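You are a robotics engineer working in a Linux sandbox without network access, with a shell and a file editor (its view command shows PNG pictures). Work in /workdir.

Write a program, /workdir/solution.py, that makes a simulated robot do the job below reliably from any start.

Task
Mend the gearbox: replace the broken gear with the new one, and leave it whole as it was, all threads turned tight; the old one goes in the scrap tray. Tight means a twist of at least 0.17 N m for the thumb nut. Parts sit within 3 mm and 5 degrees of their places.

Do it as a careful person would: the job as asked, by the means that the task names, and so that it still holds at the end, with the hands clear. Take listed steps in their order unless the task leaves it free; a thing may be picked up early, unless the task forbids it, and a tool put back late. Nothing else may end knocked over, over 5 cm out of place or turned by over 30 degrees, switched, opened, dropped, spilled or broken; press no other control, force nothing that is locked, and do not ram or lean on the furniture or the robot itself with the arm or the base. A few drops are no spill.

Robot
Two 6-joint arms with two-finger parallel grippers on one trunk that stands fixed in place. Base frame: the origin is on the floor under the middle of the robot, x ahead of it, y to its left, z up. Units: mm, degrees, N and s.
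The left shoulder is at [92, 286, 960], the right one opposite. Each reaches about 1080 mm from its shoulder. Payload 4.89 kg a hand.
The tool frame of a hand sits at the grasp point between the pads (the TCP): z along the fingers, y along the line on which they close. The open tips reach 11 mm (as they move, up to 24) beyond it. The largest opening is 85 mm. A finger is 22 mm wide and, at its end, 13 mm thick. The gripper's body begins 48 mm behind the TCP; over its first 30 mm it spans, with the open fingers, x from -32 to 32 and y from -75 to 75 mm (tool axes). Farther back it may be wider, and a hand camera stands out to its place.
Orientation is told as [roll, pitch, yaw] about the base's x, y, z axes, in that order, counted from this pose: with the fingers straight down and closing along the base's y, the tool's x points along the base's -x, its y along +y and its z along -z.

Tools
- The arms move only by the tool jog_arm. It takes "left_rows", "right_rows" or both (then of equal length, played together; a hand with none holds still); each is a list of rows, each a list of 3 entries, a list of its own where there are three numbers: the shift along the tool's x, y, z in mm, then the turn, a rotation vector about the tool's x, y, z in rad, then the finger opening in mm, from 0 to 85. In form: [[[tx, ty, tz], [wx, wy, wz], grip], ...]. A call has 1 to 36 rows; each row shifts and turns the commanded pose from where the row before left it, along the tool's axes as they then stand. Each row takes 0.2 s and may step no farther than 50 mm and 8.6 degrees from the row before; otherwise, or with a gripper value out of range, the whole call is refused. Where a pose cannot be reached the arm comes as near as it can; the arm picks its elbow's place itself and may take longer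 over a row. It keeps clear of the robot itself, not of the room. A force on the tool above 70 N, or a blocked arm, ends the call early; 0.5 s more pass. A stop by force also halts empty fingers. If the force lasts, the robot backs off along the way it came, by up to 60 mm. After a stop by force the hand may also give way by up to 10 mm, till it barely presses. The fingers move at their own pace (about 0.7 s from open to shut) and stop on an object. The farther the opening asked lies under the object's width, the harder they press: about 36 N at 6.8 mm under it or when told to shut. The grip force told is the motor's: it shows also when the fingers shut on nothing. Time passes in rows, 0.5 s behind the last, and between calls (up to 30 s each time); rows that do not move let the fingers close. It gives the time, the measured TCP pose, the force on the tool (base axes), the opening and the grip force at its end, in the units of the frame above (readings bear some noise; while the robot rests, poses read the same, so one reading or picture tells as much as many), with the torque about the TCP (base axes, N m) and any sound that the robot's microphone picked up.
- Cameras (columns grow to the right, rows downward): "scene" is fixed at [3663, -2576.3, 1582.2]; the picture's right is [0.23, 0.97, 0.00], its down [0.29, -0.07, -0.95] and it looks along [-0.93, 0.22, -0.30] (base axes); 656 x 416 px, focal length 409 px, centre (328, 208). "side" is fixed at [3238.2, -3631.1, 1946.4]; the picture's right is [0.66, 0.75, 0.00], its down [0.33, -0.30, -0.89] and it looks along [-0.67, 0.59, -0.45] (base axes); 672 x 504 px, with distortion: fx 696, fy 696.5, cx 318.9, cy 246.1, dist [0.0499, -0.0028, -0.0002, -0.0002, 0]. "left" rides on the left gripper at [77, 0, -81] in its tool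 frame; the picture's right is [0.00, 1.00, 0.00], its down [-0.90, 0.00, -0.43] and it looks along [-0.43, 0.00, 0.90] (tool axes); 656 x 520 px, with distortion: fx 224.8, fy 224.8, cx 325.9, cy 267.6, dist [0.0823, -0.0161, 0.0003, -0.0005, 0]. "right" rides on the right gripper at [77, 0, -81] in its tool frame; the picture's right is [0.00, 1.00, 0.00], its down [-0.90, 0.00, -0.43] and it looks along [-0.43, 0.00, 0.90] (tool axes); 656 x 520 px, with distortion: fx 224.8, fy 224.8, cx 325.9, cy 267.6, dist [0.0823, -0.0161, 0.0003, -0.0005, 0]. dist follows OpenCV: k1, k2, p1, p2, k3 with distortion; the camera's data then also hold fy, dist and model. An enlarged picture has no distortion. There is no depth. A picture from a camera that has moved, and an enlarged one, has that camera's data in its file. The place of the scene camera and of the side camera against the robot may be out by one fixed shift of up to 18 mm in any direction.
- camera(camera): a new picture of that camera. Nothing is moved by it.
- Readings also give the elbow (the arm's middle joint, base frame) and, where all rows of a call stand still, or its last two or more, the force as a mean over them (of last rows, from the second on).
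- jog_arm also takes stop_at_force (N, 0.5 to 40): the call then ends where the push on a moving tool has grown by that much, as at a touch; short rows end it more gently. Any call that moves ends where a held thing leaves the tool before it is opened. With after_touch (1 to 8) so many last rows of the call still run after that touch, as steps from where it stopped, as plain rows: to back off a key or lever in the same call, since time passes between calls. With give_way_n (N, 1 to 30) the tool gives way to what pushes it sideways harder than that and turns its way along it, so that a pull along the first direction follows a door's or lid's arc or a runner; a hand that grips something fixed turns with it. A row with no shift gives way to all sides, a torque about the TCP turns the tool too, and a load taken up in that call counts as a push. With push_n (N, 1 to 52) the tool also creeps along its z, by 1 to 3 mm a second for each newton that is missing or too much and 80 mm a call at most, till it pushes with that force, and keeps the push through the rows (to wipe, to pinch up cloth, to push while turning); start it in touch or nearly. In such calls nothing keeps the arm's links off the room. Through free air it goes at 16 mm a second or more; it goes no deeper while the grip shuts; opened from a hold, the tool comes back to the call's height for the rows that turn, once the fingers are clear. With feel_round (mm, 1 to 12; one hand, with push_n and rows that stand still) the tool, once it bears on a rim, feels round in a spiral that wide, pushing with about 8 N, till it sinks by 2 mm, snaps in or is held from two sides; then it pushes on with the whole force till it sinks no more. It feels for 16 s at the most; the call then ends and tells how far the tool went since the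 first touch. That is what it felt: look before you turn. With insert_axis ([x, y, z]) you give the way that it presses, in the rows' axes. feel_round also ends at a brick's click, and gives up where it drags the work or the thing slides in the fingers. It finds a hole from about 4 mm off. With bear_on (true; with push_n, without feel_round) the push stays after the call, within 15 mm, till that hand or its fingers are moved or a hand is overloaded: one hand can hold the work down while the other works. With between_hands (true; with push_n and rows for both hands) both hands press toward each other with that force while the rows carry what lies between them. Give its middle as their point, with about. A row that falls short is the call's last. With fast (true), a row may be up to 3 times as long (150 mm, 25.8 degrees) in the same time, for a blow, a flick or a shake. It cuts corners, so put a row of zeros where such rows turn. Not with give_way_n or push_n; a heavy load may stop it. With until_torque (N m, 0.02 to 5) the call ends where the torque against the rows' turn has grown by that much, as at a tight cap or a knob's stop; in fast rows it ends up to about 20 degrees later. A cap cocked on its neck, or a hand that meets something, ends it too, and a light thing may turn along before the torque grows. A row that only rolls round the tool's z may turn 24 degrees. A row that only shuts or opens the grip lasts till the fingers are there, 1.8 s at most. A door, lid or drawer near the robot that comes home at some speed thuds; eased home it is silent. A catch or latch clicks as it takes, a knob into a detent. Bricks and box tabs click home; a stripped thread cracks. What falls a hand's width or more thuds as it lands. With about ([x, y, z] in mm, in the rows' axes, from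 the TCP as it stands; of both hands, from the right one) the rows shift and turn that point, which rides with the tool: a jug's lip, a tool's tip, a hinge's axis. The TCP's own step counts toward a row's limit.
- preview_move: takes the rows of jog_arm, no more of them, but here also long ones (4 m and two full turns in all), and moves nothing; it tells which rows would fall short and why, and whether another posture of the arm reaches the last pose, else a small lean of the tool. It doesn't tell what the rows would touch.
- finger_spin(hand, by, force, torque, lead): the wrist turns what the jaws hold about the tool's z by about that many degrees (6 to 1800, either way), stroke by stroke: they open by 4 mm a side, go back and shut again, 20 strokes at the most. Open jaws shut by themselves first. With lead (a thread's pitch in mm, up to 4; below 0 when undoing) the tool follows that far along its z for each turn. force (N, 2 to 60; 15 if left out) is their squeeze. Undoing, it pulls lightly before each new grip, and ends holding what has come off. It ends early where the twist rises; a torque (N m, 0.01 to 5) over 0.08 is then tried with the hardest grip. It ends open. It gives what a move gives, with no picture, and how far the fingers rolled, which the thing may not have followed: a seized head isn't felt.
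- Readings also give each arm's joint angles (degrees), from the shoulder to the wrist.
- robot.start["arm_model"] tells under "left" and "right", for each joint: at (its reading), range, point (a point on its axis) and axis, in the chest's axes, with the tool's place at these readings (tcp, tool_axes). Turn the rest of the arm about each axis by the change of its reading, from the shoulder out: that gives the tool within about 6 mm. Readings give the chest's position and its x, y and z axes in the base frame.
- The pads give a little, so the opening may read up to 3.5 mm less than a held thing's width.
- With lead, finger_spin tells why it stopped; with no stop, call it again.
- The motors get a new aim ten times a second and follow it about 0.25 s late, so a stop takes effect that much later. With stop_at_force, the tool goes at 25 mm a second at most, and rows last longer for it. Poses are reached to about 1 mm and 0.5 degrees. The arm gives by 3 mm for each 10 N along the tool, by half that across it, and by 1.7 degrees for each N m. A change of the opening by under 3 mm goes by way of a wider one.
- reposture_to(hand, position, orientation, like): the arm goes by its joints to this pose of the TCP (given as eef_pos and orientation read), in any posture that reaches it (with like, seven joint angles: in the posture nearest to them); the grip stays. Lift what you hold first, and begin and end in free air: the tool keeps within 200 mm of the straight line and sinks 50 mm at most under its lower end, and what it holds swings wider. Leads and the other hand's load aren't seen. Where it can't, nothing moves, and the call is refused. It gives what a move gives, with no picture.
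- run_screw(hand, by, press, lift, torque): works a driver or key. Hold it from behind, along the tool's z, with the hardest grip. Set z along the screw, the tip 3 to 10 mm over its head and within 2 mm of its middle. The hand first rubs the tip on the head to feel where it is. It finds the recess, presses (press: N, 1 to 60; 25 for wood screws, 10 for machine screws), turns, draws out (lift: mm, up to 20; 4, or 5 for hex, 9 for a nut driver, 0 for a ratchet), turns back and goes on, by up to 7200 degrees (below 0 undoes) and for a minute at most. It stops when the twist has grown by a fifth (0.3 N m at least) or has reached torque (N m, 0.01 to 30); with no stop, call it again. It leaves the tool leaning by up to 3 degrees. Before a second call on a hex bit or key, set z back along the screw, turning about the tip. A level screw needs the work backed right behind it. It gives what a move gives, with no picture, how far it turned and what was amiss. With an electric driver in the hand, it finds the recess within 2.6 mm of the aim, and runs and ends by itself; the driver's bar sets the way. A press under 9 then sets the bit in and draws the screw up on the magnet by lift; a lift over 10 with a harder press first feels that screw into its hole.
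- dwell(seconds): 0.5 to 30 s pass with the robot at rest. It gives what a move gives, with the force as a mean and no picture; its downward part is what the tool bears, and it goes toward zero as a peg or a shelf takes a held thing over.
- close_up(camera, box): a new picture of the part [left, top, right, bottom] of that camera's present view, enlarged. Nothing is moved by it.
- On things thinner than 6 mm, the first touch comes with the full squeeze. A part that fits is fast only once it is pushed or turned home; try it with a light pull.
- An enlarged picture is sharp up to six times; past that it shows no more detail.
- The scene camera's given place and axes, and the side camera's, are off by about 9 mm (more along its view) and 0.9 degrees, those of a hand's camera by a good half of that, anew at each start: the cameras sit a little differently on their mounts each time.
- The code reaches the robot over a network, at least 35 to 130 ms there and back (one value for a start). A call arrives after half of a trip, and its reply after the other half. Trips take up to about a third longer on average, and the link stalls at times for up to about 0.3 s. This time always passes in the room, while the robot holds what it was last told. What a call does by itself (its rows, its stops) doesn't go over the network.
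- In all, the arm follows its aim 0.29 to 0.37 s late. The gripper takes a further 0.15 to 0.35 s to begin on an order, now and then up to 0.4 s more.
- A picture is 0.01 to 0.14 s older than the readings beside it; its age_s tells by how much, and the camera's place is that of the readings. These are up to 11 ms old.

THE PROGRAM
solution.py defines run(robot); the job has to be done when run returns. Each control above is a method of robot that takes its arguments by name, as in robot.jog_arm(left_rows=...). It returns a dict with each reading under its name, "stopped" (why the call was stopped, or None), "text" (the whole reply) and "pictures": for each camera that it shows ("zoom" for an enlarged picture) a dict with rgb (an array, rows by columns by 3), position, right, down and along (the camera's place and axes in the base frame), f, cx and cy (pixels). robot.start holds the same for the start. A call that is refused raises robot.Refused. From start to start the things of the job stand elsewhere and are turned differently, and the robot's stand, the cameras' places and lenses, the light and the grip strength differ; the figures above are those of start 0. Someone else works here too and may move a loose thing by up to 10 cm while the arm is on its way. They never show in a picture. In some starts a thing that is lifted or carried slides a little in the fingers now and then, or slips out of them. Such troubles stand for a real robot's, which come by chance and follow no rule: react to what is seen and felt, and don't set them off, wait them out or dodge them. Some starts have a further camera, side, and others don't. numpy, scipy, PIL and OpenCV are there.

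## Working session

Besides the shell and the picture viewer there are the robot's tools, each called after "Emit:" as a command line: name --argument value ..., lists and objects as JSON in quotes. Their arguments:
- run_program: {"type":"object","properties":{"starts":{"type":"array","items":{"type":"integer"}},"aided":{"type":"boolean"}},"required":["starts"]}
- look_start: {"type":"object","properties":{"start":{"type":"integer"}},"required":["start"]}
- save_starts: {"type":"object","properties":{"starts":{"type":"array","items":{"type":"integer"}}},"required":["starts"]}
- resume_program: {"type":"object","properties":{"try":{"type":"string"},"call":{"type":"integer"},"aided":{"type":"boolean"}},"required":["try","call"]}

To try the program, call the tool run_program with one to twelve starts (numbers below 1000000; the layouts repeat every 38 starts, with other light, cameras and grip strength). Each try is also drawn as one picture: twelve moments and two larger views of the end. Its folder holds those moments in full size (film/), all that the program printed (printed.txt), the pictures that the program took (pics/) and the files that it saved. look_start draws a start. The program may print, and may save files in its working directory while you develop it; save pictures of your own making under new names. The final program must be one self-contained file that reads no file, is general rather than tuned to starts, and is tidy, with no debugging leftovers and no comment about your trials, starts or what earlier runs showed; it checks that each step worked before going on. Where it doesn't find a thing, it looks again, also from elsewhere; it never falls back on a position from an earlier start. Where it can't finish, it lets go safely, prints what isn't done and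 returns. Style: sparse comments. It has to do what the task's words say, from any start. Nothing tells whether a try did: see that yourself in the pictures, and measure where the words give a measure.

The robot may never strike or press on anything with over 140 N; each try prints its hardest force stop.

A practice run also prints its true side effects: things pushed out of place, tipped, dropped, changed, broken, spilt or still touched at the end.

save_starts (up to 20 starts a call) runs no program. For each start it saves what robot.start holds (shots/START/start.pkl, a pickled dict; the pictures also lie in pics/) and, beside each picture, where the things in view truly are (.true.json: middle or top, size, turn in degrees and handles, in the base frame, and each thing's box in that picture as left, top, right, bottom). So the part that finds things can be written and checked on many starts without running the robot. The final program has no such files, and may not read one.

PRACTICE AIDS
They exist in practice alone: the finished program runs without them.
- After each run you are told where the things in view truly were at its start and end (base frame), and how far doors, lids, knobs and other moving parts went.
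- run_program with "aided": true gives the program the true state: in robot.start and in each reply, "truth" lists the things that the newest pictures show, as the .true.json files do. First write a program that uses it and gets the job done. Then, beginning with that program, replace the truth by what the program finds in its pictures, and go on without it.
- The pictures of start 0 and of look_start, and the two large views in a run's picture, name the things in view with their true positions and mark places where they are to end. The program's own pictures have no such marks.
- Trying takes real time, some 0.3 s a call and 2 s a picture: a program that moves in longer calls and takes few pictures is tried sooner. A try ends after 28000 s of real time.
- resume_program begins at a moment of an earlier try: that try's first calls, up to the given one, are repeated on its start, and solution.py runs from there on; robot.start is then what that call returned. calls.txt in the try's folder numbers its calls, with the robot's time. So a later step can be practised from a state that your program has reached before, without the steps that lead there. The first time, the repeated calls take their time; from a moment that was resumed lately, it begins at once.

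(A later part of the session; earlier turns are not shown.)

View /workdir/v/m1.png

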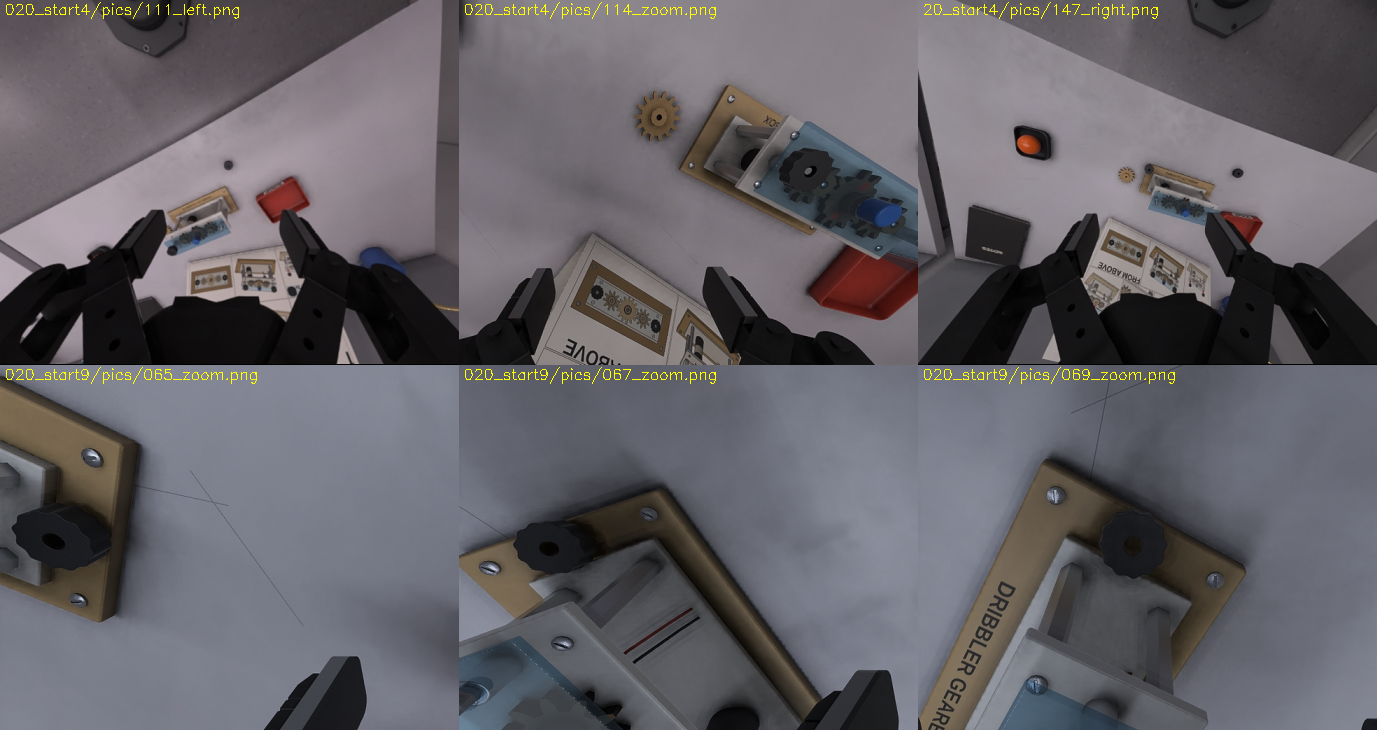

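```bash
cd /workdir && ls && wc -l src/*.py && cat build.py && cat src/a_vision.py
```

```text
G.pkl
an1.py
an2.py
build.py
col1.py
dev.py
he.pkl
kin.py
lg.py
lib0.py
lib1.py
lib2.py
lr.py
mont.py
pics
pk.py
rot.py
runs
shots
solution.py
src
src_016
start0
summ.py
t1.py
t2.py
t3.py
t4.py
t5.py
t6.py
t7.py
tr1.py
v
v1.py
x1.py
x2.py
x3.py
x4.py
  370 src/a_vision.py
  199 src/b_shapes.py
   89 src/c_bench.py
  224 src/d_hand.py
  226 src/e_job.py
  250 src/f_handling.py
  154 src/g_job.py
  137 src/z_dev.py
 1649 total
import sys,glob,re
final='final' in sys.argv
s=''.join(open(f).read() for f in sorted(glob.glob('src/[a-y]_*.py')))
if final: s=''.join(l for l in s.splitlines(True) if not l.rstrip().endswith('# dev'))
else: s+=open('src/z_dev.py').read()
for a in sys.argv[1:]:
    if a.endswith('.py'): s+=open(a).read()
open('solution.py','w').write(s); compile(s,'solution.py','exec'); print(len(s.splitlines()),'lines')
"""Mends the gearbox: nuts and cover off, broken gear into the scrap tray, new gear in, cover and nuts back on."""
import copy
import itertools
import math

import cv2
import numpy as np
from scipy import ndimage
from scipy.optimize import least_squares
from scipy.spatial.transform import Rotation

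UP = np.array([0.0, 0.0, 1.0])


class Mishap(Exception):
    """A step went wrong and may be tried again."""


class Lost(Mishap):
    """A thing is out of sight or out of reach."""


# ---- Geometry (mm and degrees)

def unit(v):
    return v / np.maximum(np.linalg.norm(v, axis=-1, keepdims=True), 1e-9)


def turn(vector):
    return Rotation.from_rotvec(np.asarray(vector, float), degrees=True).as_matrix()


def wrap(angle, period=360.0):
    return (angle + period / 2) % period - period / 2


def bearing(v):
    return math.degrees(math.atan2(v[1], v[0]))


def apart(a, b):
    return np.linalg.norm(np.asarray(a)[..., :2] - np.asarray(b)[..., :2], axis=-1)


def lifted(xy, z=0.0):
    return np.c_[xy, np.full(len(xy), z)]


def ring(radius, count=96):
    angle = np.arange(count) * 2 * np.pi / count
    return np.c_[np.cos(angle), np.sin(angle)] * (radius(angle)[:, None] if callable(radius) else radius)


def oblong(half_x, half_y, corner=0.5):
    arc = ring(corner, 32)
    return np.vstack([arc.take(range(8 * k, 8 * k + 9), 0, mode="wrap") + np.multiply(sign, [half_x - corner, half_y - corner])
                      for k, sign in enumerate([(1, 1), (-1, 1), (-1, -1), (1, -1)])])


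def prism(curve, low, high, at=(0, 0)):
    return np.vstack([lifted(curve + at, low), lifted(curve + at, high)])


def paint(image, pixels, value):
    """Fills the convex hull of some points of an image."""
    return cv2.fillConvexPoly(image, cv2.convexHull(np.round(pixels * 16).astype(np.int32)), value, shift=4)


def disc(radius):
    return cv2.getStructuringElement(cv2.MORPH_ELLIPSE, (2 * round(radius) + 1,) * 2)


def spaced(curve, step):
    """Evenly spaced points of a closed curve, and its direction there."""
    closed = np.vstack([curve, curve[:1]])
    run = np.r_[0, np.cumsum(np.linalg.norm(np.diff(closed, axis=0), axis=1))]
    marks = np.arange(step / 2, run[-1], step)
    before, at, after = (np.stack([np.interp((marks + shift) % run[-1], run, c) for c in closed.T], 1)
                         for shift in (-0.1, 0, 0.1))
    return at, unit(after - before)


class Frame:
    """A rigid pose: a place and either three axes or a turn about the vertical."""

    def __init__(self, p, R=0.0):
        self.p = np.array(p, float)
        self.R = turn(UP * R) if np.isscalar(R) else R

    def __call__(self, points):
        return np.asarray(points, float) @ self.R.T + self.p

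    def __matmul__(self, other):
        return Frame(self(other.p), self.R @ other.R)

    def inverse(self):
        return Frame(-self.R.T @ self.p, self.R.T)

    def nudged(self, change):
        return self @ Frame(change[:3], turn(change[3:6]))

    def raised(self, height):
        return Frame(self.p + height * UP, self.R)

    @property
    def yaw(self):
        return bearing(self.R[:, 0])

    @property
    def tilt(self):
        return math.degrees(math.acos(np.clip(self.R[2, 2], -1, 1)))


# ---- Pictures

class Lens:
    """What is learnt about one hand camera: its mounting error and its colour cast."""

    def __init__(self):
        self.error = np.zeros(6)
        self.white = np.ones(3)


class View:
    """A picture with its geometry and its colour channels."""

    def __init__(self, picture, lens):
        self.lens = lens
        self.rgb = np.asarray(picture["rgb"])
        self.size = np.array(self.rgb.shape[1::-1])
        self.given = Frame(picture["position"], np.c_[picture["right"], picture["down"], picture["along"]])
        self.f = np.array([picture["f"], picture.get("fy", picture["f"])])
        self.centre = np.array([picture["cx"], picture["cy"]]) - 0.5
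        self.dist = np.array(picture.get("dist", np.zeros(5)), float)
        self.veil = lambda points: np.zeros(len(points), bool)
        self.channels = {}

    @property
    def camera(self):
        return self.given.nudged(self.lens.error)

    def project(self, points):
        local = self.camera.inverse()(points)
        xy = np.clip(local[..., :2] / np.maximum(local[..., 2:], 1e-3), -50, 50)
        if self.dist.any():
            k1, k2, p1, p2, k3 = self.dist
            x, y = xy[..., 0], xy[..., 1]
            r2 = np.minimum(x * x + y * y, 4.0)
            gain = 1 + r2 * (k1 + r2 * (k2 + r2 * k3))
            xy = np.stack([x * gain + 2 * p1 * x * y + p2 * (r2 + 2 * x * x),
                           y * gain + p1 * (r2 + 2 * y * y) + 2 * p2 * x * y], -1)
        return xy * self.f + self.centre

    def ray(self, pixel):
        xy = ((np.asarray(pixel, float) - self.centre) / self.f).reshape(1, 1, 2)
        return self.camera.R @ unit(np.r_[cv2.undistortPoints(xy, np.eye(3), self.dist).ravel(), 1])

    def at_height(self, pixel, z):
        ray, origin = self.ray(pixel), self.camera.p
        return origin + ray * (z - origin[2]) / min(ray[2], -1e-3)

    def inside(self, pixels, margin=0):
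        return ((pixels >= margin) & (pixels <= self.size - 1 - margin)).all(-1)

    def pixel_area(self, point):
        """How many square mm, across the line of sight, one pixel covers at a point."""
        local = self.camera.inverse()(point)
        return max(local[2], 1.0) ** 3 / np.linalg.norm(local) / self.f.prod()

    def channel(self, name):
        if not self.channels:
            smooth = cv2.GaussianBlur(self.rgb.astype(np.float32), (0, 0), 0.8)
            r, g, b = np.moveaxis(np.log(smooth / self.lens.white.astype(np.float32) + 10), -1, 0)
            light = (r + g + b) / 3
            self.channels = dict(light=light, dark=np.percentile(light, 92) - np.maximum(r, b), yellow=r - b,
                                 blue=b - r, red=r - g, brass=(r + g) / 2 - b + 0.5 * r)
        return self.channels[name]

    def mask(self, *colours):
        blue, red, yellow, dark = map(self.channel, ("blue", "red", "yellow", "dark"))
        masks = dict(blue=(blue > 0.62) & (blue + red > 0.25),
                     tinted=blue - red > 0.13,
                     brass=(yellow > 0.38) & (red < 0.55 * yellow) & (dark < 1.5),
                     black=(dark > 0.95) & (np.abs(yellow) < 0.35) & (red < 0.3),
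                     dull=((dark > 0.95) | (dark > 0.45) & (yellow > 0.1)) & (np.abs(yellow) < 0.38) & (red < 0.3),
                     red=(red > 0.55) & (yellow < 1.35 * red))
        return np.any([masks[colour] for colour in colours], 0).astype(np.uint8)

    def sample(self, image, pixels, outside=np.nan):
        values = ndimage.map_coordinates(image, [pixels[..., 1], pixels[..., 0]], order=1, mode="nearest")
        return np.where(self.inside(pixels), values, outside)

    def balance(self):
        """Takes the brightest large surface, the bench, as white."""
        pixels = self.rgb.reshape(-1, 3).astype(float)
        level = pixels.min(1)
        low, high = np.percentile(level, [82, 97])
        white = np.median(pixels[(level >= low) & (level <= high)], 0)
        self.lens.white = white / white.mean()
        self.channels = {}


# ---- Fitting outlines to pictures

class Outline:
    """A closed curve drawn up from low to high; the channel is higher inside it than outside."""

    def __init__(self, curve, low, high, channel, step, at=(0, 0)):
        xy, tangent = spaced(curve, step)
        self.xy, self.normal = xy + at, lifted(tangent[:, ::-1] * (1, -1))
        self.low, self.high, self.channel = low, high, channel

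    def seen_from(self, eye):
        facing = ((eye[:2] - self.xy) * self.normal[:, :2]).sum(1) > 0
        near, far = (self.low, self.high) if eye[2] > self.high else (self.high, self.low)
        return np.c_[self.xy, np.where(facing, near, far)]


def hidden(points, eye, blockers):
    """Which points lie behind an upright box (x, y, half_x, half_y, low, high); without half_y, a cylinder."""
    result = np.zeros(len(points), bool)
    for x, y, half_x, half_y, low, high in blockers:
        for z in np.linspace(low, high, 2 + int((high - low) / 3)):
            part = (z - points[:, 2]) / (eye[2] - points[:, 2] + 1e-9)
            offset = np.abs(points[:, :2] + part[:, None] * (eye[:2] - points[:, :2]) - (x, y))
            within = np.hypot(*offset.T) < half_x if half_y is None else (offset < (half_x, half_y)).all(1)
            result |= within & (part > 1e-4) & (part < 1)
    return result


class Shape:
    """The outlines of a thing, whose frame lies in the middle of its underside, and what hides them."""

    def __init__(self, outlines, blockers=()):
        self.outlines, self.blockers = outlines, blockers

    def visible(self, view, frame):
        eye = frame.inverse()(view.camera.p)
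        for outline in self.outlines:
            points = outline.seen_from(eye)
            shown = view.inside(view.project(frame(points)), 3) & ~view.veil(frame(points))
            shown &= ~hidden(points, eye, self.blockers)
            yield points[shown], outline.normal[shown], view.channel(outline.channel)


class Matches:
    """Points of a shape's outline, each paired with the picture edge found across from it."""

    def __init__(self, view, shape, frame, reach):
        self.view = view
        steps = np.arange(-reach - 1.5, reach + 1.6, 0.5)
        offsets = steps[2:-2]
        found = []
        for points, normals, image in shape.visible(view, frame):
            pixels = view.project(frame(points))
            along = unit(view.project(frame(points + 0.1 * np.cross(UP, normals))) - pixels)
            across = along[:, ::-1] * (1, -1)
            across *= np.sign(((view.project(frame(points + 0.1 * normals)) - pixels) * across).sum(1))[:, None]
            line = pixels[:, None] + steps[:, None] * across[:, None]
            profile = sum(view.sample(image, line + k * along[:, None]) for k in (-0.8, 0, 0.8)) / 3
            fall = np.nan_to_num(profile[:, :-4] - profile[:, 4:])
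            peak = (fall[:, 1:-1] >= fall[:, :-2]) & (fall[:, 1:-1] >= fall[:, 2:])
            best = 1 + np.argmax(peak * fall[:, 1:-1] * (1 - 0.5 * (offsets[1:-1] / reach) ** 2), 1)
            rows = np.arange(len(best))
            before, top, after = (fall[rows, best + k] for k in (-1, 0, 1))
            shift = offsets[best] + np.clip(0.25 * (before - after) / np.minimum(before - 2 * top + after, -1e-6), -1, 1)
            weight = np.clip(top / 0.15, 0, 1) * (top > 0.04) * peak[rows, best - 1]
            found.append((points, pixels + shift[:, None] * across, across, weight))
        self.points, self.pixels, self.across, self.weight = (np.concatenate(a) for a in zip(*found))

    def misses(self, frame):
        return ((self.view.project(frame(self.points)) - self.pixels) * self.across).sum(1)

    def residuals(self, frame):
        return self.weight * self.misses(frame)

    def share(self, frame):
        """The part of the visible outline that lies on an edge."""
        if len(self.weight) < 25:
            return 0.0
        tolerance = max(1.2, 0.25 / math.sqrt(self.view.pixel_area(frame.p)))
        return float(((np.abs(self.misses(frame)) < tolerance) & (self.weight > 0.3)).mean())


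def solve(residuals, start, spread, scale):
    """Robust least squares; spread tells how far each unknown may be from zero."""
    def terms(x):
        r = residuals(x) / scale
        return np.r_[np.sign(r) * np.sqrt(np.log1p(r * r)), x / spread]

    return least_squares(terms, start, x_scale=np.minimum(spread, 1.0), max_nfev=12).x


def scan(view, shape, pivot, within, spread):
    """Tries ever closer clouds of poses for the one with the most contrast across the outline."""
    random = np.random.default_rng(0)
    best, width = np.zeros((1, 6)), 1.5 * spread
    for probe, count in ((2.0, 1200), (1.4, 600), (0.9, 500), (0.6, 400)):
        tries = np.vstack([best, best[random.integers(len(best), size=count)] + random.uniform(-1, 1, (count, 6)) * width])
        turns, score = turn(tries[:, 3:]).transpose(0, 2, 1), np.zeros(len(tries))
        for points, normals, image in shape.visible(view, pivot.nudged(best[0]) @ within):
            inner, outer = (view.sample(image, view.project(pivot(within((points + side * normals)[::2]) @ turns + tries[:, None, :3])))
                            for side in (-probe, probe))
            score += np.clip(np.nan_to_num(inner - outer), -0.3, 0.3).sum(1)
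        best, width = tries[np.argsort(-score)[:6]], width * 0.35
    return best[0]


def fit(view, shape, frame, spread, axes=None):
    """Shifts and turns a frame till the shape lies on the picture's edges; gives it and the share that matches."""
    spread = np.array(spread, float)
    pivot = Frame(frame.p, frame.R if axes is None else axes)
    within = pivot.inverse() @ frame
    free, change = spread > 0, scan(view, shape, pivot, within, spread)

    def moved(x):
        change[free] = x
        return pivot.nudged(change) @ within

    x = change[free]
    for reach in (7, 4, 2.5):
        matches = Matches(view, shape, moved(x), reach)
        x = solve(lambda y: matches.residuals(moved(y)), x, spread[free], reach / 4)
    show(view, shape, moved(x), matches)  # dev
    return moved(x), matches.share(moved(x))


# ---- Finding the pose of a fallen thing from its silhouettes

class Silhouette:
    """A picture's votes for and against a thing, redrawn as seen when looking straight at a point."""
    SIZE = 140

    def __init__(self, view, votes, centre, radius):
        along, distance = unit(centre - view.camera.p), np.linalg.norm(centre - view.camera.p)
        right = unit(np.cross(view.camera.R[:, 1], along))
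        eye = Frame(view.camera.p, np.c_[right, np.cross(along, right), along])
        self.to_eye, self.focal = eye.inverse(), distance * self.SIZE / (2 * radius)
        rays = lifted((np.indices((self.SIZE,) * 2).T.reshape(-1, 2) - self.SIZE / 2) / self.focal, 1)
        self.votes = view.sample(votes, view.project(eye(distance * rays)), 0).reshape(self.SIZE, -1)
        self.view, self.spots = view, view.project(eye(distance * rays))  # dev

    def draw(self, solids):
        canvas = np.zeros(self.votes.shape, np.uint8)
        for local in map(self.to_eye, solids):
            paint(canvas, local[:, :2] / local[:, 2:] * self.focal + self.SIZE / 2, 1)
        return canvas

    def score(self, solids):
        return self.votes[self.draw(solids) > 0].sum()

    def agreement(self, solids):
        """From 0 to 1: how well the votes for the thing fill its silhouette and end there."""
        inside = self.draw(solids)
        within, around = self.votes[inside > 0], self.votes[cv2.dilate(inside, disc(6)) > cv2.dilate(inside, disc(2))]
        return ((within > 0).sum() / max((within != 0).sum(), 0.3 * within.size, 1)
                * (1 - (around > 0).sum() / max((around != 0).sum(), 1)))


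def match_silhouettes(silhouettes, solids, anchor, centre, upright):
    """The pose, upright or overturned, with its anchor near the centre, that fills the silhouettes best; and its score."""
    random = np.random.default_rng(0)
    turns = Rotation.from_quat(random.normal(size=(1600, 4))).as_matrix()
    poses, best = [Frame(centre, R) for R in turns if (R[2, 2] > 0) == upright], []
    for spread in 0.72 ** np.arange(9):
        scored = [(sum(s.score([pose(solid - anchor) for solid in solids]) for s in silhouettes), pose) for pose in poses]
        best = sorted(best + scored, key=lambda entry: -entry[0])[:2 + int(14 * spread)]
        changes = random.normal(size=(200, 6)) * spread * (2.5, 2.5, 2.5, 10, 10, 10) * random.uniform(0.3, 1, (200, 1))
        poses = [best[k % len(best)][1].nudged(change) for k, change in enumerate(changes)]
    return best[0][1] @ Frame(-anchor), best[0][0]
```

```bash
cd /workdir && cat src/b_shapes.py src/c_bench.py
```

```text
# ---- The gearbox and its parts

STUD, PINION = 68.0, 36.5
GEAR_SEAT, COVER_SEAT, NUT_SEAT = 94.6, 111.0, 115.0
PIN_TOP, STUD_TOP, BOX_TOP = 110.0, 126.0, 129.0
THREAD, PITCH, TIGHT = 6.3, 1.0, 0.34
TOOTH, PINION_TOOTH = 360 / 14, 360 / 10
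KNOB = np.array([0, 0, COVER_SEAT + 11.5])
BOX_CORNERS = np.vstack([lifted(oblong(105, 50)), lifted(oblong(84, 30), BOX_TOP)])
BASE, STAND, PLATE = prism(oblong(102, 47), 0, 8, (0, -2.5)), prism(oblong(83, 31), 8, 94), lifted(oblong(80, 28), 94)
WORKS = [prism(ring(radius, 16), 94, high, (side * x, 0)) for side in (-1, 1)
         for x, radius, high in ((STUD, 7, STUD_TOP), (PINION, 18.5, 101), (PINION, 9, PIN_TOP), (0, 4, PIN_TOP))]


def gear_shape(teeth, root, tip):
    flank = [(root - 0.12, 2.0), (tip - 3.0, 2.0), (tip, 0.8)]
    tooth = np.array([(x, -y) for x, y in flank] + flank[::-1])
    rim = np.vstack([tooth @ turn(UP * 360 * k / teeth)[:2, :2].T for k in range(teeth)])
    return Shape([Outline(rim, 6, 6, "brass", 0.8), Outline(ring(2.75), 15, 15, "dark", 0.6)], [(0, 0, 8.3, None, 6.5, 14.9)])


def nut_outline(x=0.0, z=0.0):
    return Outline(ring(lambda a: 11.88 + 0.5 * np.cos(12 * a)), z + 3.8, z + 13, "dark", 0.7, (x, 0))


def cover_outlines(z=0.0):
    return [Outline(oblong(79.9, 23.9), z + 1, z + 3.9, "blue", 2.0), Outline(ring(7.5), z + 4, z + 17.7, "blue", 1.0)]


SMALL_GEAR = gear_shape(10, 11.25, 17.55)
GEARBOX = Shape([Outline(oblong(99.75, 44.8, 1.0), 0, 8.2, "yellow", 2.5, (0, -2.5)), *cover_outlines(COVER_SEAT),
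                 *(nut_outline(x, NUT_SEAT) for x in (-STUD, STUD))],
                [(0, 0, 81, 29, 88, 94), (0, 0, 80, 24, 112.5, 114), (0, 0, 7, None, 116, 128),
                 *((x, 0, 11.3, None, 120, 127) for x in (-STUD, STUD))])


class Part:
    """A loose thing. Its place is "box", "hand", "bench" (upright on it), "tray", "astray", or None while unknown.

    Held squarely it is width wide, with the hand grip_height over its underside. Astray it is taken by one of its
    grips: a point between the pads, the width there, the steps round its axis, and the level the fingers stay above.
    """
    likeness, notch = 0.6, 0

    def __init__(self, seat, place="box"):
        self.seat, self.frame, self.place, self.missed = seat, seat, place, []
        self.footprint = np.vstack([lifted(spaced(self.rim * share, 6)[0]) for share in (1, 0.7, 0.4, 0.15)])
        self.hull = np.vstack([*self.solids, self.footprint + self.solids[0][0, 2] * UP])
        self.radius = np.linalg.norm(self.rim, axis=1).max()

    def surroundings(self, frame, margin):
        """Points that bound the part, with a margin all round."""
        rim = frame(self.footprint + margin * unit(self.footprint))
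        return np.vstack([rim, rim + 2 * self.middle * UP])

    def bottom(self, frame):
        return frame(self.hull)[:, 2].min()


class Nut(Part):
    name, colours, area = "thumb nut", ("black",), (230, 1000)
    shape, rim, middle, period = Shape([nut_outline()]), ring(12.5), 8.4, 30
    solids = [prism(ring(12, 16), 3.8, 13), prism(ring(7.5, 12), 0, 3.8)]
    width, grip_height, grips = 24.5, 26.5, [((0, 0, 8.4), 24.5, 30, -math.inf)]


class Cover(Part):
    name, colours, area = "cover", ("blue", "tinted"), (90, 500)
    shape, rim, middle, period = Shape(cover_outlines(), [(0, 0, 7, None, 5, 17)]), oblong(80, 24), 11.5, 180
    solids = [prism(oblong(80, 24)[4::9], 0, 4), prism(ring(7.5, 12), 4, 18)]
    width, grip_height = 16, 29
    grips = [((0, 0, 13), 16, 30, 5), *(((x, 0, 2), 48, 180, -math.inf) for x in (-45, 45))]


class Gear(Part):
    name, colours, area, notch = "new gear", ("brass", "black"), (200, 1900), 11
    shape, rim, middle, period = gear_shape(14, 17.25, 23.55), ring(23.5), 5, TOOTH
    solids = [prism(ring(22, 20), 0, 6), prism(ring(8, 12), 6, 15)]
    width, grip_height, grips = 16, 31.2, [((0, 0, 12), 16, 30, 7), ((0, 0, 3), 46, 30, -math.inf)]


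class BrokenGear(Gear):
    name, colours, area, likeness = "broken gear", ("dull",), (300, 2100), 0.35


class Tray(Part):
    name, colours, area = "scrap tray", ("red",), (3000, 16000)
    rim, middle, period, floor, likeness = oblong(60, 50, 10), 14, 180, 4, 0.45
    shape = Shape([Outline(rim, 8, 27, "red", 2.0)])
    solids = [prism(rim, 0, floor), *(prism(oblong(*half), 0, 28, at) for side in (-1, 1)
                                      for half, at in (((2, 48), (58 * side, 0)), ((58, 2), (0, 48 * side))))]

    def holds(self, point):
        return bool((np.abs(self.frame.inverse()(point) - 14 * UP) < (56, 46, 18)).all())


def blobs(view, colour, without=()):
    """The middles and sizes, in pixels, of the patches of a colour that lie outside some convex bodies."""
    mask = view.mask(colour)
    for solid in without:
        paint(mask, view.project(solid), 0)
    count, _, stats, centres = cv2.connectedComponentsWithStats(mask)
    return [(centres[k], stats[k, cv2.CC_STAT_AREA]) for k in range(1, count) if stats[k, cv2.CC_STAT_AREA] >= 6]


def fallen_poses(views, unclear, part, places):
    """The upright and the overturned pose, with their scores, of a part whose middle lies at one of the places."""
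    scales = [1 / math.sqrt(view.pixel_area(places.mean(0))) for view in views]
    support = np.array([view.sample(cv2.GaussianBlur(view.mask(part.colours[0]) * (1.0 - veil), (0, 0), 5 * scale), view.project(places), 0)
                        for view, veil, scale in zip(views, unclear, scales)])
    best = np.sqrt(support).sum(0).argmax()
    note("anchor", part.name, places[best], support[:, best])  # dev
    if np.median(support[:, best]) < 0.2:
        return []
    silhouettes = []
    for view, veil, scale in zip(views, unclear, scales):
        mask = cv2.morphologyEx(view.mask(*part.colours) * (1 - veil), cv2.MORPH_OPEN, disc(0.6 * scale))
        mask = cv2.morphologyEx(mask, cv2.MORPH_CLOSE, disc((2 + part.notch / 3) * scale))
        silhouettes.append(Silhouette(view, (2.0 * mask - 1) * (1 - veil), places[best], part.radius + 18))
    found = []
    for upright in (True, False):
        frame, score = match_silhouettes(silhouettes, part.solids, part.middle * UP, places[best], upright)
        solids = [frame(solid) for solid in part.solids]
        agreement = np.mean([s.agreement(solids) for s in silhouettes])
        show_silhouettes(silhouettes, solids, frame, score, agreement)  # dev
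        if agreement > 0.65:
            found.append((frame, score))
    return found


def box_likeness(view, knob):
    """How well two dark nuts and a blue plate surround a knob, and the turn at which they do."""
    yaws = np.arange(0, 180, 2.0)
    way = lifted(ring(1.0, 180)[:90])[:, None]

    def values(channel, places, z):
        x, y = np.array(places, float).T[:, None, :, None]
        return view.sample(view.channel(channel), view.project(knob + x * way + y * np.cross(UP, way) + z * UP), 0)

    dark = np.minimum(*(values("dark", ring(7.5, 8) + (x, 0), 2).mean(1) for x in (-STUD, STUD)))
    blue = np.clip(values("blue", [(x, y) for x in (-50, -22, 22, 50) for y in (-19, 19)], -7), 0, 0.3).mean(1)
    score = np.clip(dark - 0.4, 0, 1.2) * np.clip(10 * blue, 0, 1)
    best = int(np.argmax(ndimage.uniform_filter1d(score, 5, mode="wrap")))
    return score[best], yaws[best]


def find_gearbox(views):
    """Triangulates the blue knob that has a thumb nut on either side."""
    sights = [(view, view.ray(pixel), area) for view in views for pixel, area in blobs(view, "blue")]
    best, found = 0.35, None
    for k, (one, a, area_a) in enumerate(sights):
        for two, b, area_b in sights[:k]:
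            if one is two or a @ b > math.cos(math.radians(20)):
                continue
            s, t = np.linalg.lstsq(np.c_[a, -b], two.camera.p - one.camera.p, rcond=None)[0]
            p, q = one.camera.p + s * a, two.camera.p + t * b
            areas = area_a * one.pixel_area(p), area_b * two.pixel_area(q)
            if min(s, t) < 80 or np.linalg.norm(p - q) > 25 or min(areas) < 60 or max(areas) > 700:
                continue
            (score_a, yaw_a), (score_b, yaw_b) = box_likeness(one, p), box_likeness(two, q)
            if min(score_a, score_b) > best and abs(wrap(yaw_a - yaw_b, 180)) < 12:
                best = min(score_a, score_b)
                found = Frame((p + q) / 2 - KNOB, yaw_a + wrap(yaw_b - yaw_a, 180) / 2)
    return found


def calibrate(views, box):
    """Finds the gearbox's pose and the cameras' mounting errors together; gives the pose and the views that agree."""
    fits = {0: [], 180: []}
    for view in views:
        knob = box(KNOB)
        spots = [view.at_height(pixel, knob[2]) for pixel, area in blobs(view, "blue") if area * view.pixel_area(knob) > 60]
        spot = min(spots, key=lambda p: apart(p, knob), default=knob)
        for half_turn, found in fits.items():
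            found.append((view, *fit(view, GEARBOX, Frame(spot - KNOB, box.yaw + half_turn), [2, 2, 6, 0.7, 0.7, 2.5])))
    half_turn = max(fits, key=lambda k: sum(share for _, _, share in fits[k]))
    box = Frame(box.p, box.yaw + half_turn)
    matches = [Matches(view, GEARBOX, frame, 2.5) for view, frame, share in fits[half_turn] if share > 0.55]
    if not matches:
        return box, []
    lenses = list({id(view.lens): view.lens for view in views}.values())

    def placed(x):
        for k, lens in enumerate(lenses):
            lens.error = x[4 + 6 * k:10 + 6 * k].copy()
        return box.nudged(np.r_[x[:3], 0, 0, x[3]])

    def residuals(x):
        frame = placed(x)
        return np.concatenate([m.residuals(frame) for m in matches])

    spread = np.r_[30, 30, 30, 10, np.tile([4, 4, 4, 0.5, 0.5, 0.5], len(lenses))]
    x = np.r_[np.zeros(4), np.concatenate([lens.error for lens in lenses])]
    for scale in (30, 4, 1):
        x = solve(residuals, x, spread, scale)
    frame = placed(x)
    return frame, [m.view for m in matches if m.share(frame) > 0.5]


# ---- The bench

def bare_pixels(view, seeds):
    """The plain, uncoloured patches of a picture that hold many of the seeds, points on the bench."""
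    slope = 0
    for name in ("light", "yellow"):
        smooth = cv2.GaussianBlur(view.channel(name), (0, 0), 0.7)
        slope = np.maximum(slope, np.hypot(*np.gradient(smooth)))
    plain = (slope < 0.022) & (np.abs(view.channel("yellow")) < 0.16) & (np.abs(view.channel("red")) < 0.13)
    labels, _ = ndimage.label(ndimage.binary_erosion(plain & (view.channel("dark") < 0.9), iterations=3, border_value=1))
    pixels = view.project(seeds)
    x, y = np.round(pixels[view.inside(pixels)]).astype(int).T
    names, counts = np.unique(labels[y, x][labels[y, x] > 0], return_counts=True)
    return ndimage.binary_dilation(np.isin(labels, names[counts >= 0.12 * counts.sum()]), iterations=4).astype(np.float32)


class Bench:
    """A map of the bench top: where it is bare, and how high things may stand on it."""
    CELL, CORNER, CELLS, TALLEST = 5.0, np.array([250.0, -750.0]), (230, 300), 290
    MARGINS, WEIGHTS = (0, 10, 20, 35), (6, 0.7, 0.12, 0.04)

    def __init__(self, box, views):
        self.z = box.p[2]
        self.points = lifted(np.indices(self.CELLS).reshape(2, -1).T * self.CELL + self.CORNER, self.z).reshape(*self.CELLS, 3)
        seeds = box(lifted(spaced(oblong(140, 85, 40), 8)[0]))
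        masks = [bare_pixels(view, seeds) for view in views]
        self.masks = masks  # dev
        heights = np.full(self.CELLS, float(self.TALLEST))
        for height in range(0, self.TALLEST, 10):
            unknown = heights == self.TALLEST
            votes = sum(view.sample(mask, view.project(self.points[unknown] + height * UP), 0) > 0.5
                        for view, mask in zip(views, masks))
            heights[unknown] = np.where(votes >= 2, height, self.TALLEST)
        labels, _ = ndimage.label(heights == 0)
        self.bare = labels == np.argmax(np.bincount(labels.ravel())[1:]) + 1
        outline = cv2.convexHull(np.argwhere(self.bare)[:, ::-1].astype(np.int32))
        self.top = cv2.fillConvexPoly(np.zeros(self.CELLS, np.uint8), outline, 1) > 0
        self.edge = ndimage.distance_transform_edt(self.top) * self.CELL
        tall = ((heights == self.TALLEST) & (self.edge > 15)).astype(np.uint8)
        tall = cv2.morphologyEx(tall, cv2.MORPH_CLOSE, disc(45 / self.CELL)) > 0
        heights *= self.edge > 15
        heights[tall] = self.TALLEST
        # The tall thing behind the work, the leaflet, leans away from it.
        for depth in range(120, 0, -5):
            heights[tall & ~tall[self.cells(self.points - depth * box.R[:, 1])]] = 30 + 2.1 * depth
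        heights[self.under(box(lifted(oblong(108, 55))))] = 0
        self.fixed = self.stamp(heights, [box(solid) for solid in (BASE, STAND, *WORKS)])
        self.furnish([])

    def cells(self, points):
        cells = np.round((np.asarray(points)[..., :2] - self.CORNER) / self.CELL).astype(int)
        return tuple(np.moveaxis(np.clip(cells, 0, np.array(self.CELLS) - 1), -1, 0))

    def under(self, solid):
        return paint(np.zeros(self.CELLS, np.uint8), (solid[:, 1::-1] - self.CORNER[::-1]) / self.CELL, 1) > 0

    def stamp(self, heights, solids):
        for solid in solids:
            heights = np.maximum(heights, self.under(solid) * (solid[:, 2].max() - self.z))
        return heights

    def forget(self, part):
        """Takes a loose thing out of the fixed map."""
        self.fixed[self.under(part.surroundings(part.frame, 16)) & (self.fixed < 60)] = 0

    def furnish(self, parts):
        """Brings the loose parts into the map as they lie now."""
        loose = self.stamp(np.zeros(self.CELLS), [part.frame(solid) for part in parts for solid in part.solids])
        self.heights = [cv2.dilate(np.maximum(self.fixed, loose), disc(margin / self.CELL)) for margin in self.MARGINS]
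        self.room = ndimage.distance_transform_edt(self.bare & (loose == 0)) * self.CELL

    def headroom(self, points, level=2):
        return points[..., 2] - self.z - self.heights[level][self.cells(points)]

    def risk(self, points):
        """A measure of how near to something the points of a hand come."""
        return sum(weight * np.clip(1 - self.headroom(points, level), 0, 30).sum() for level, weight in enumerate(self.WEIGHTS))

    def confirm_bare(self, view, points):
        """Checks a patch of the bench in a new picture, and notes it if something lies there now."""
        points = points[~view.veil(points)]
        yellow, red, dark = (view.sample(view.channel(name), view.project(points), 0) for name in ("yellow", "red", "dark"))
        taken = points[(np.abs(yellow) > 0.25) | (red > 0.3) | (dark > 1.15)]
        if len(taken) <= 2:
            return True
        self.bare[self.cells(taken)] = False
        return False
```

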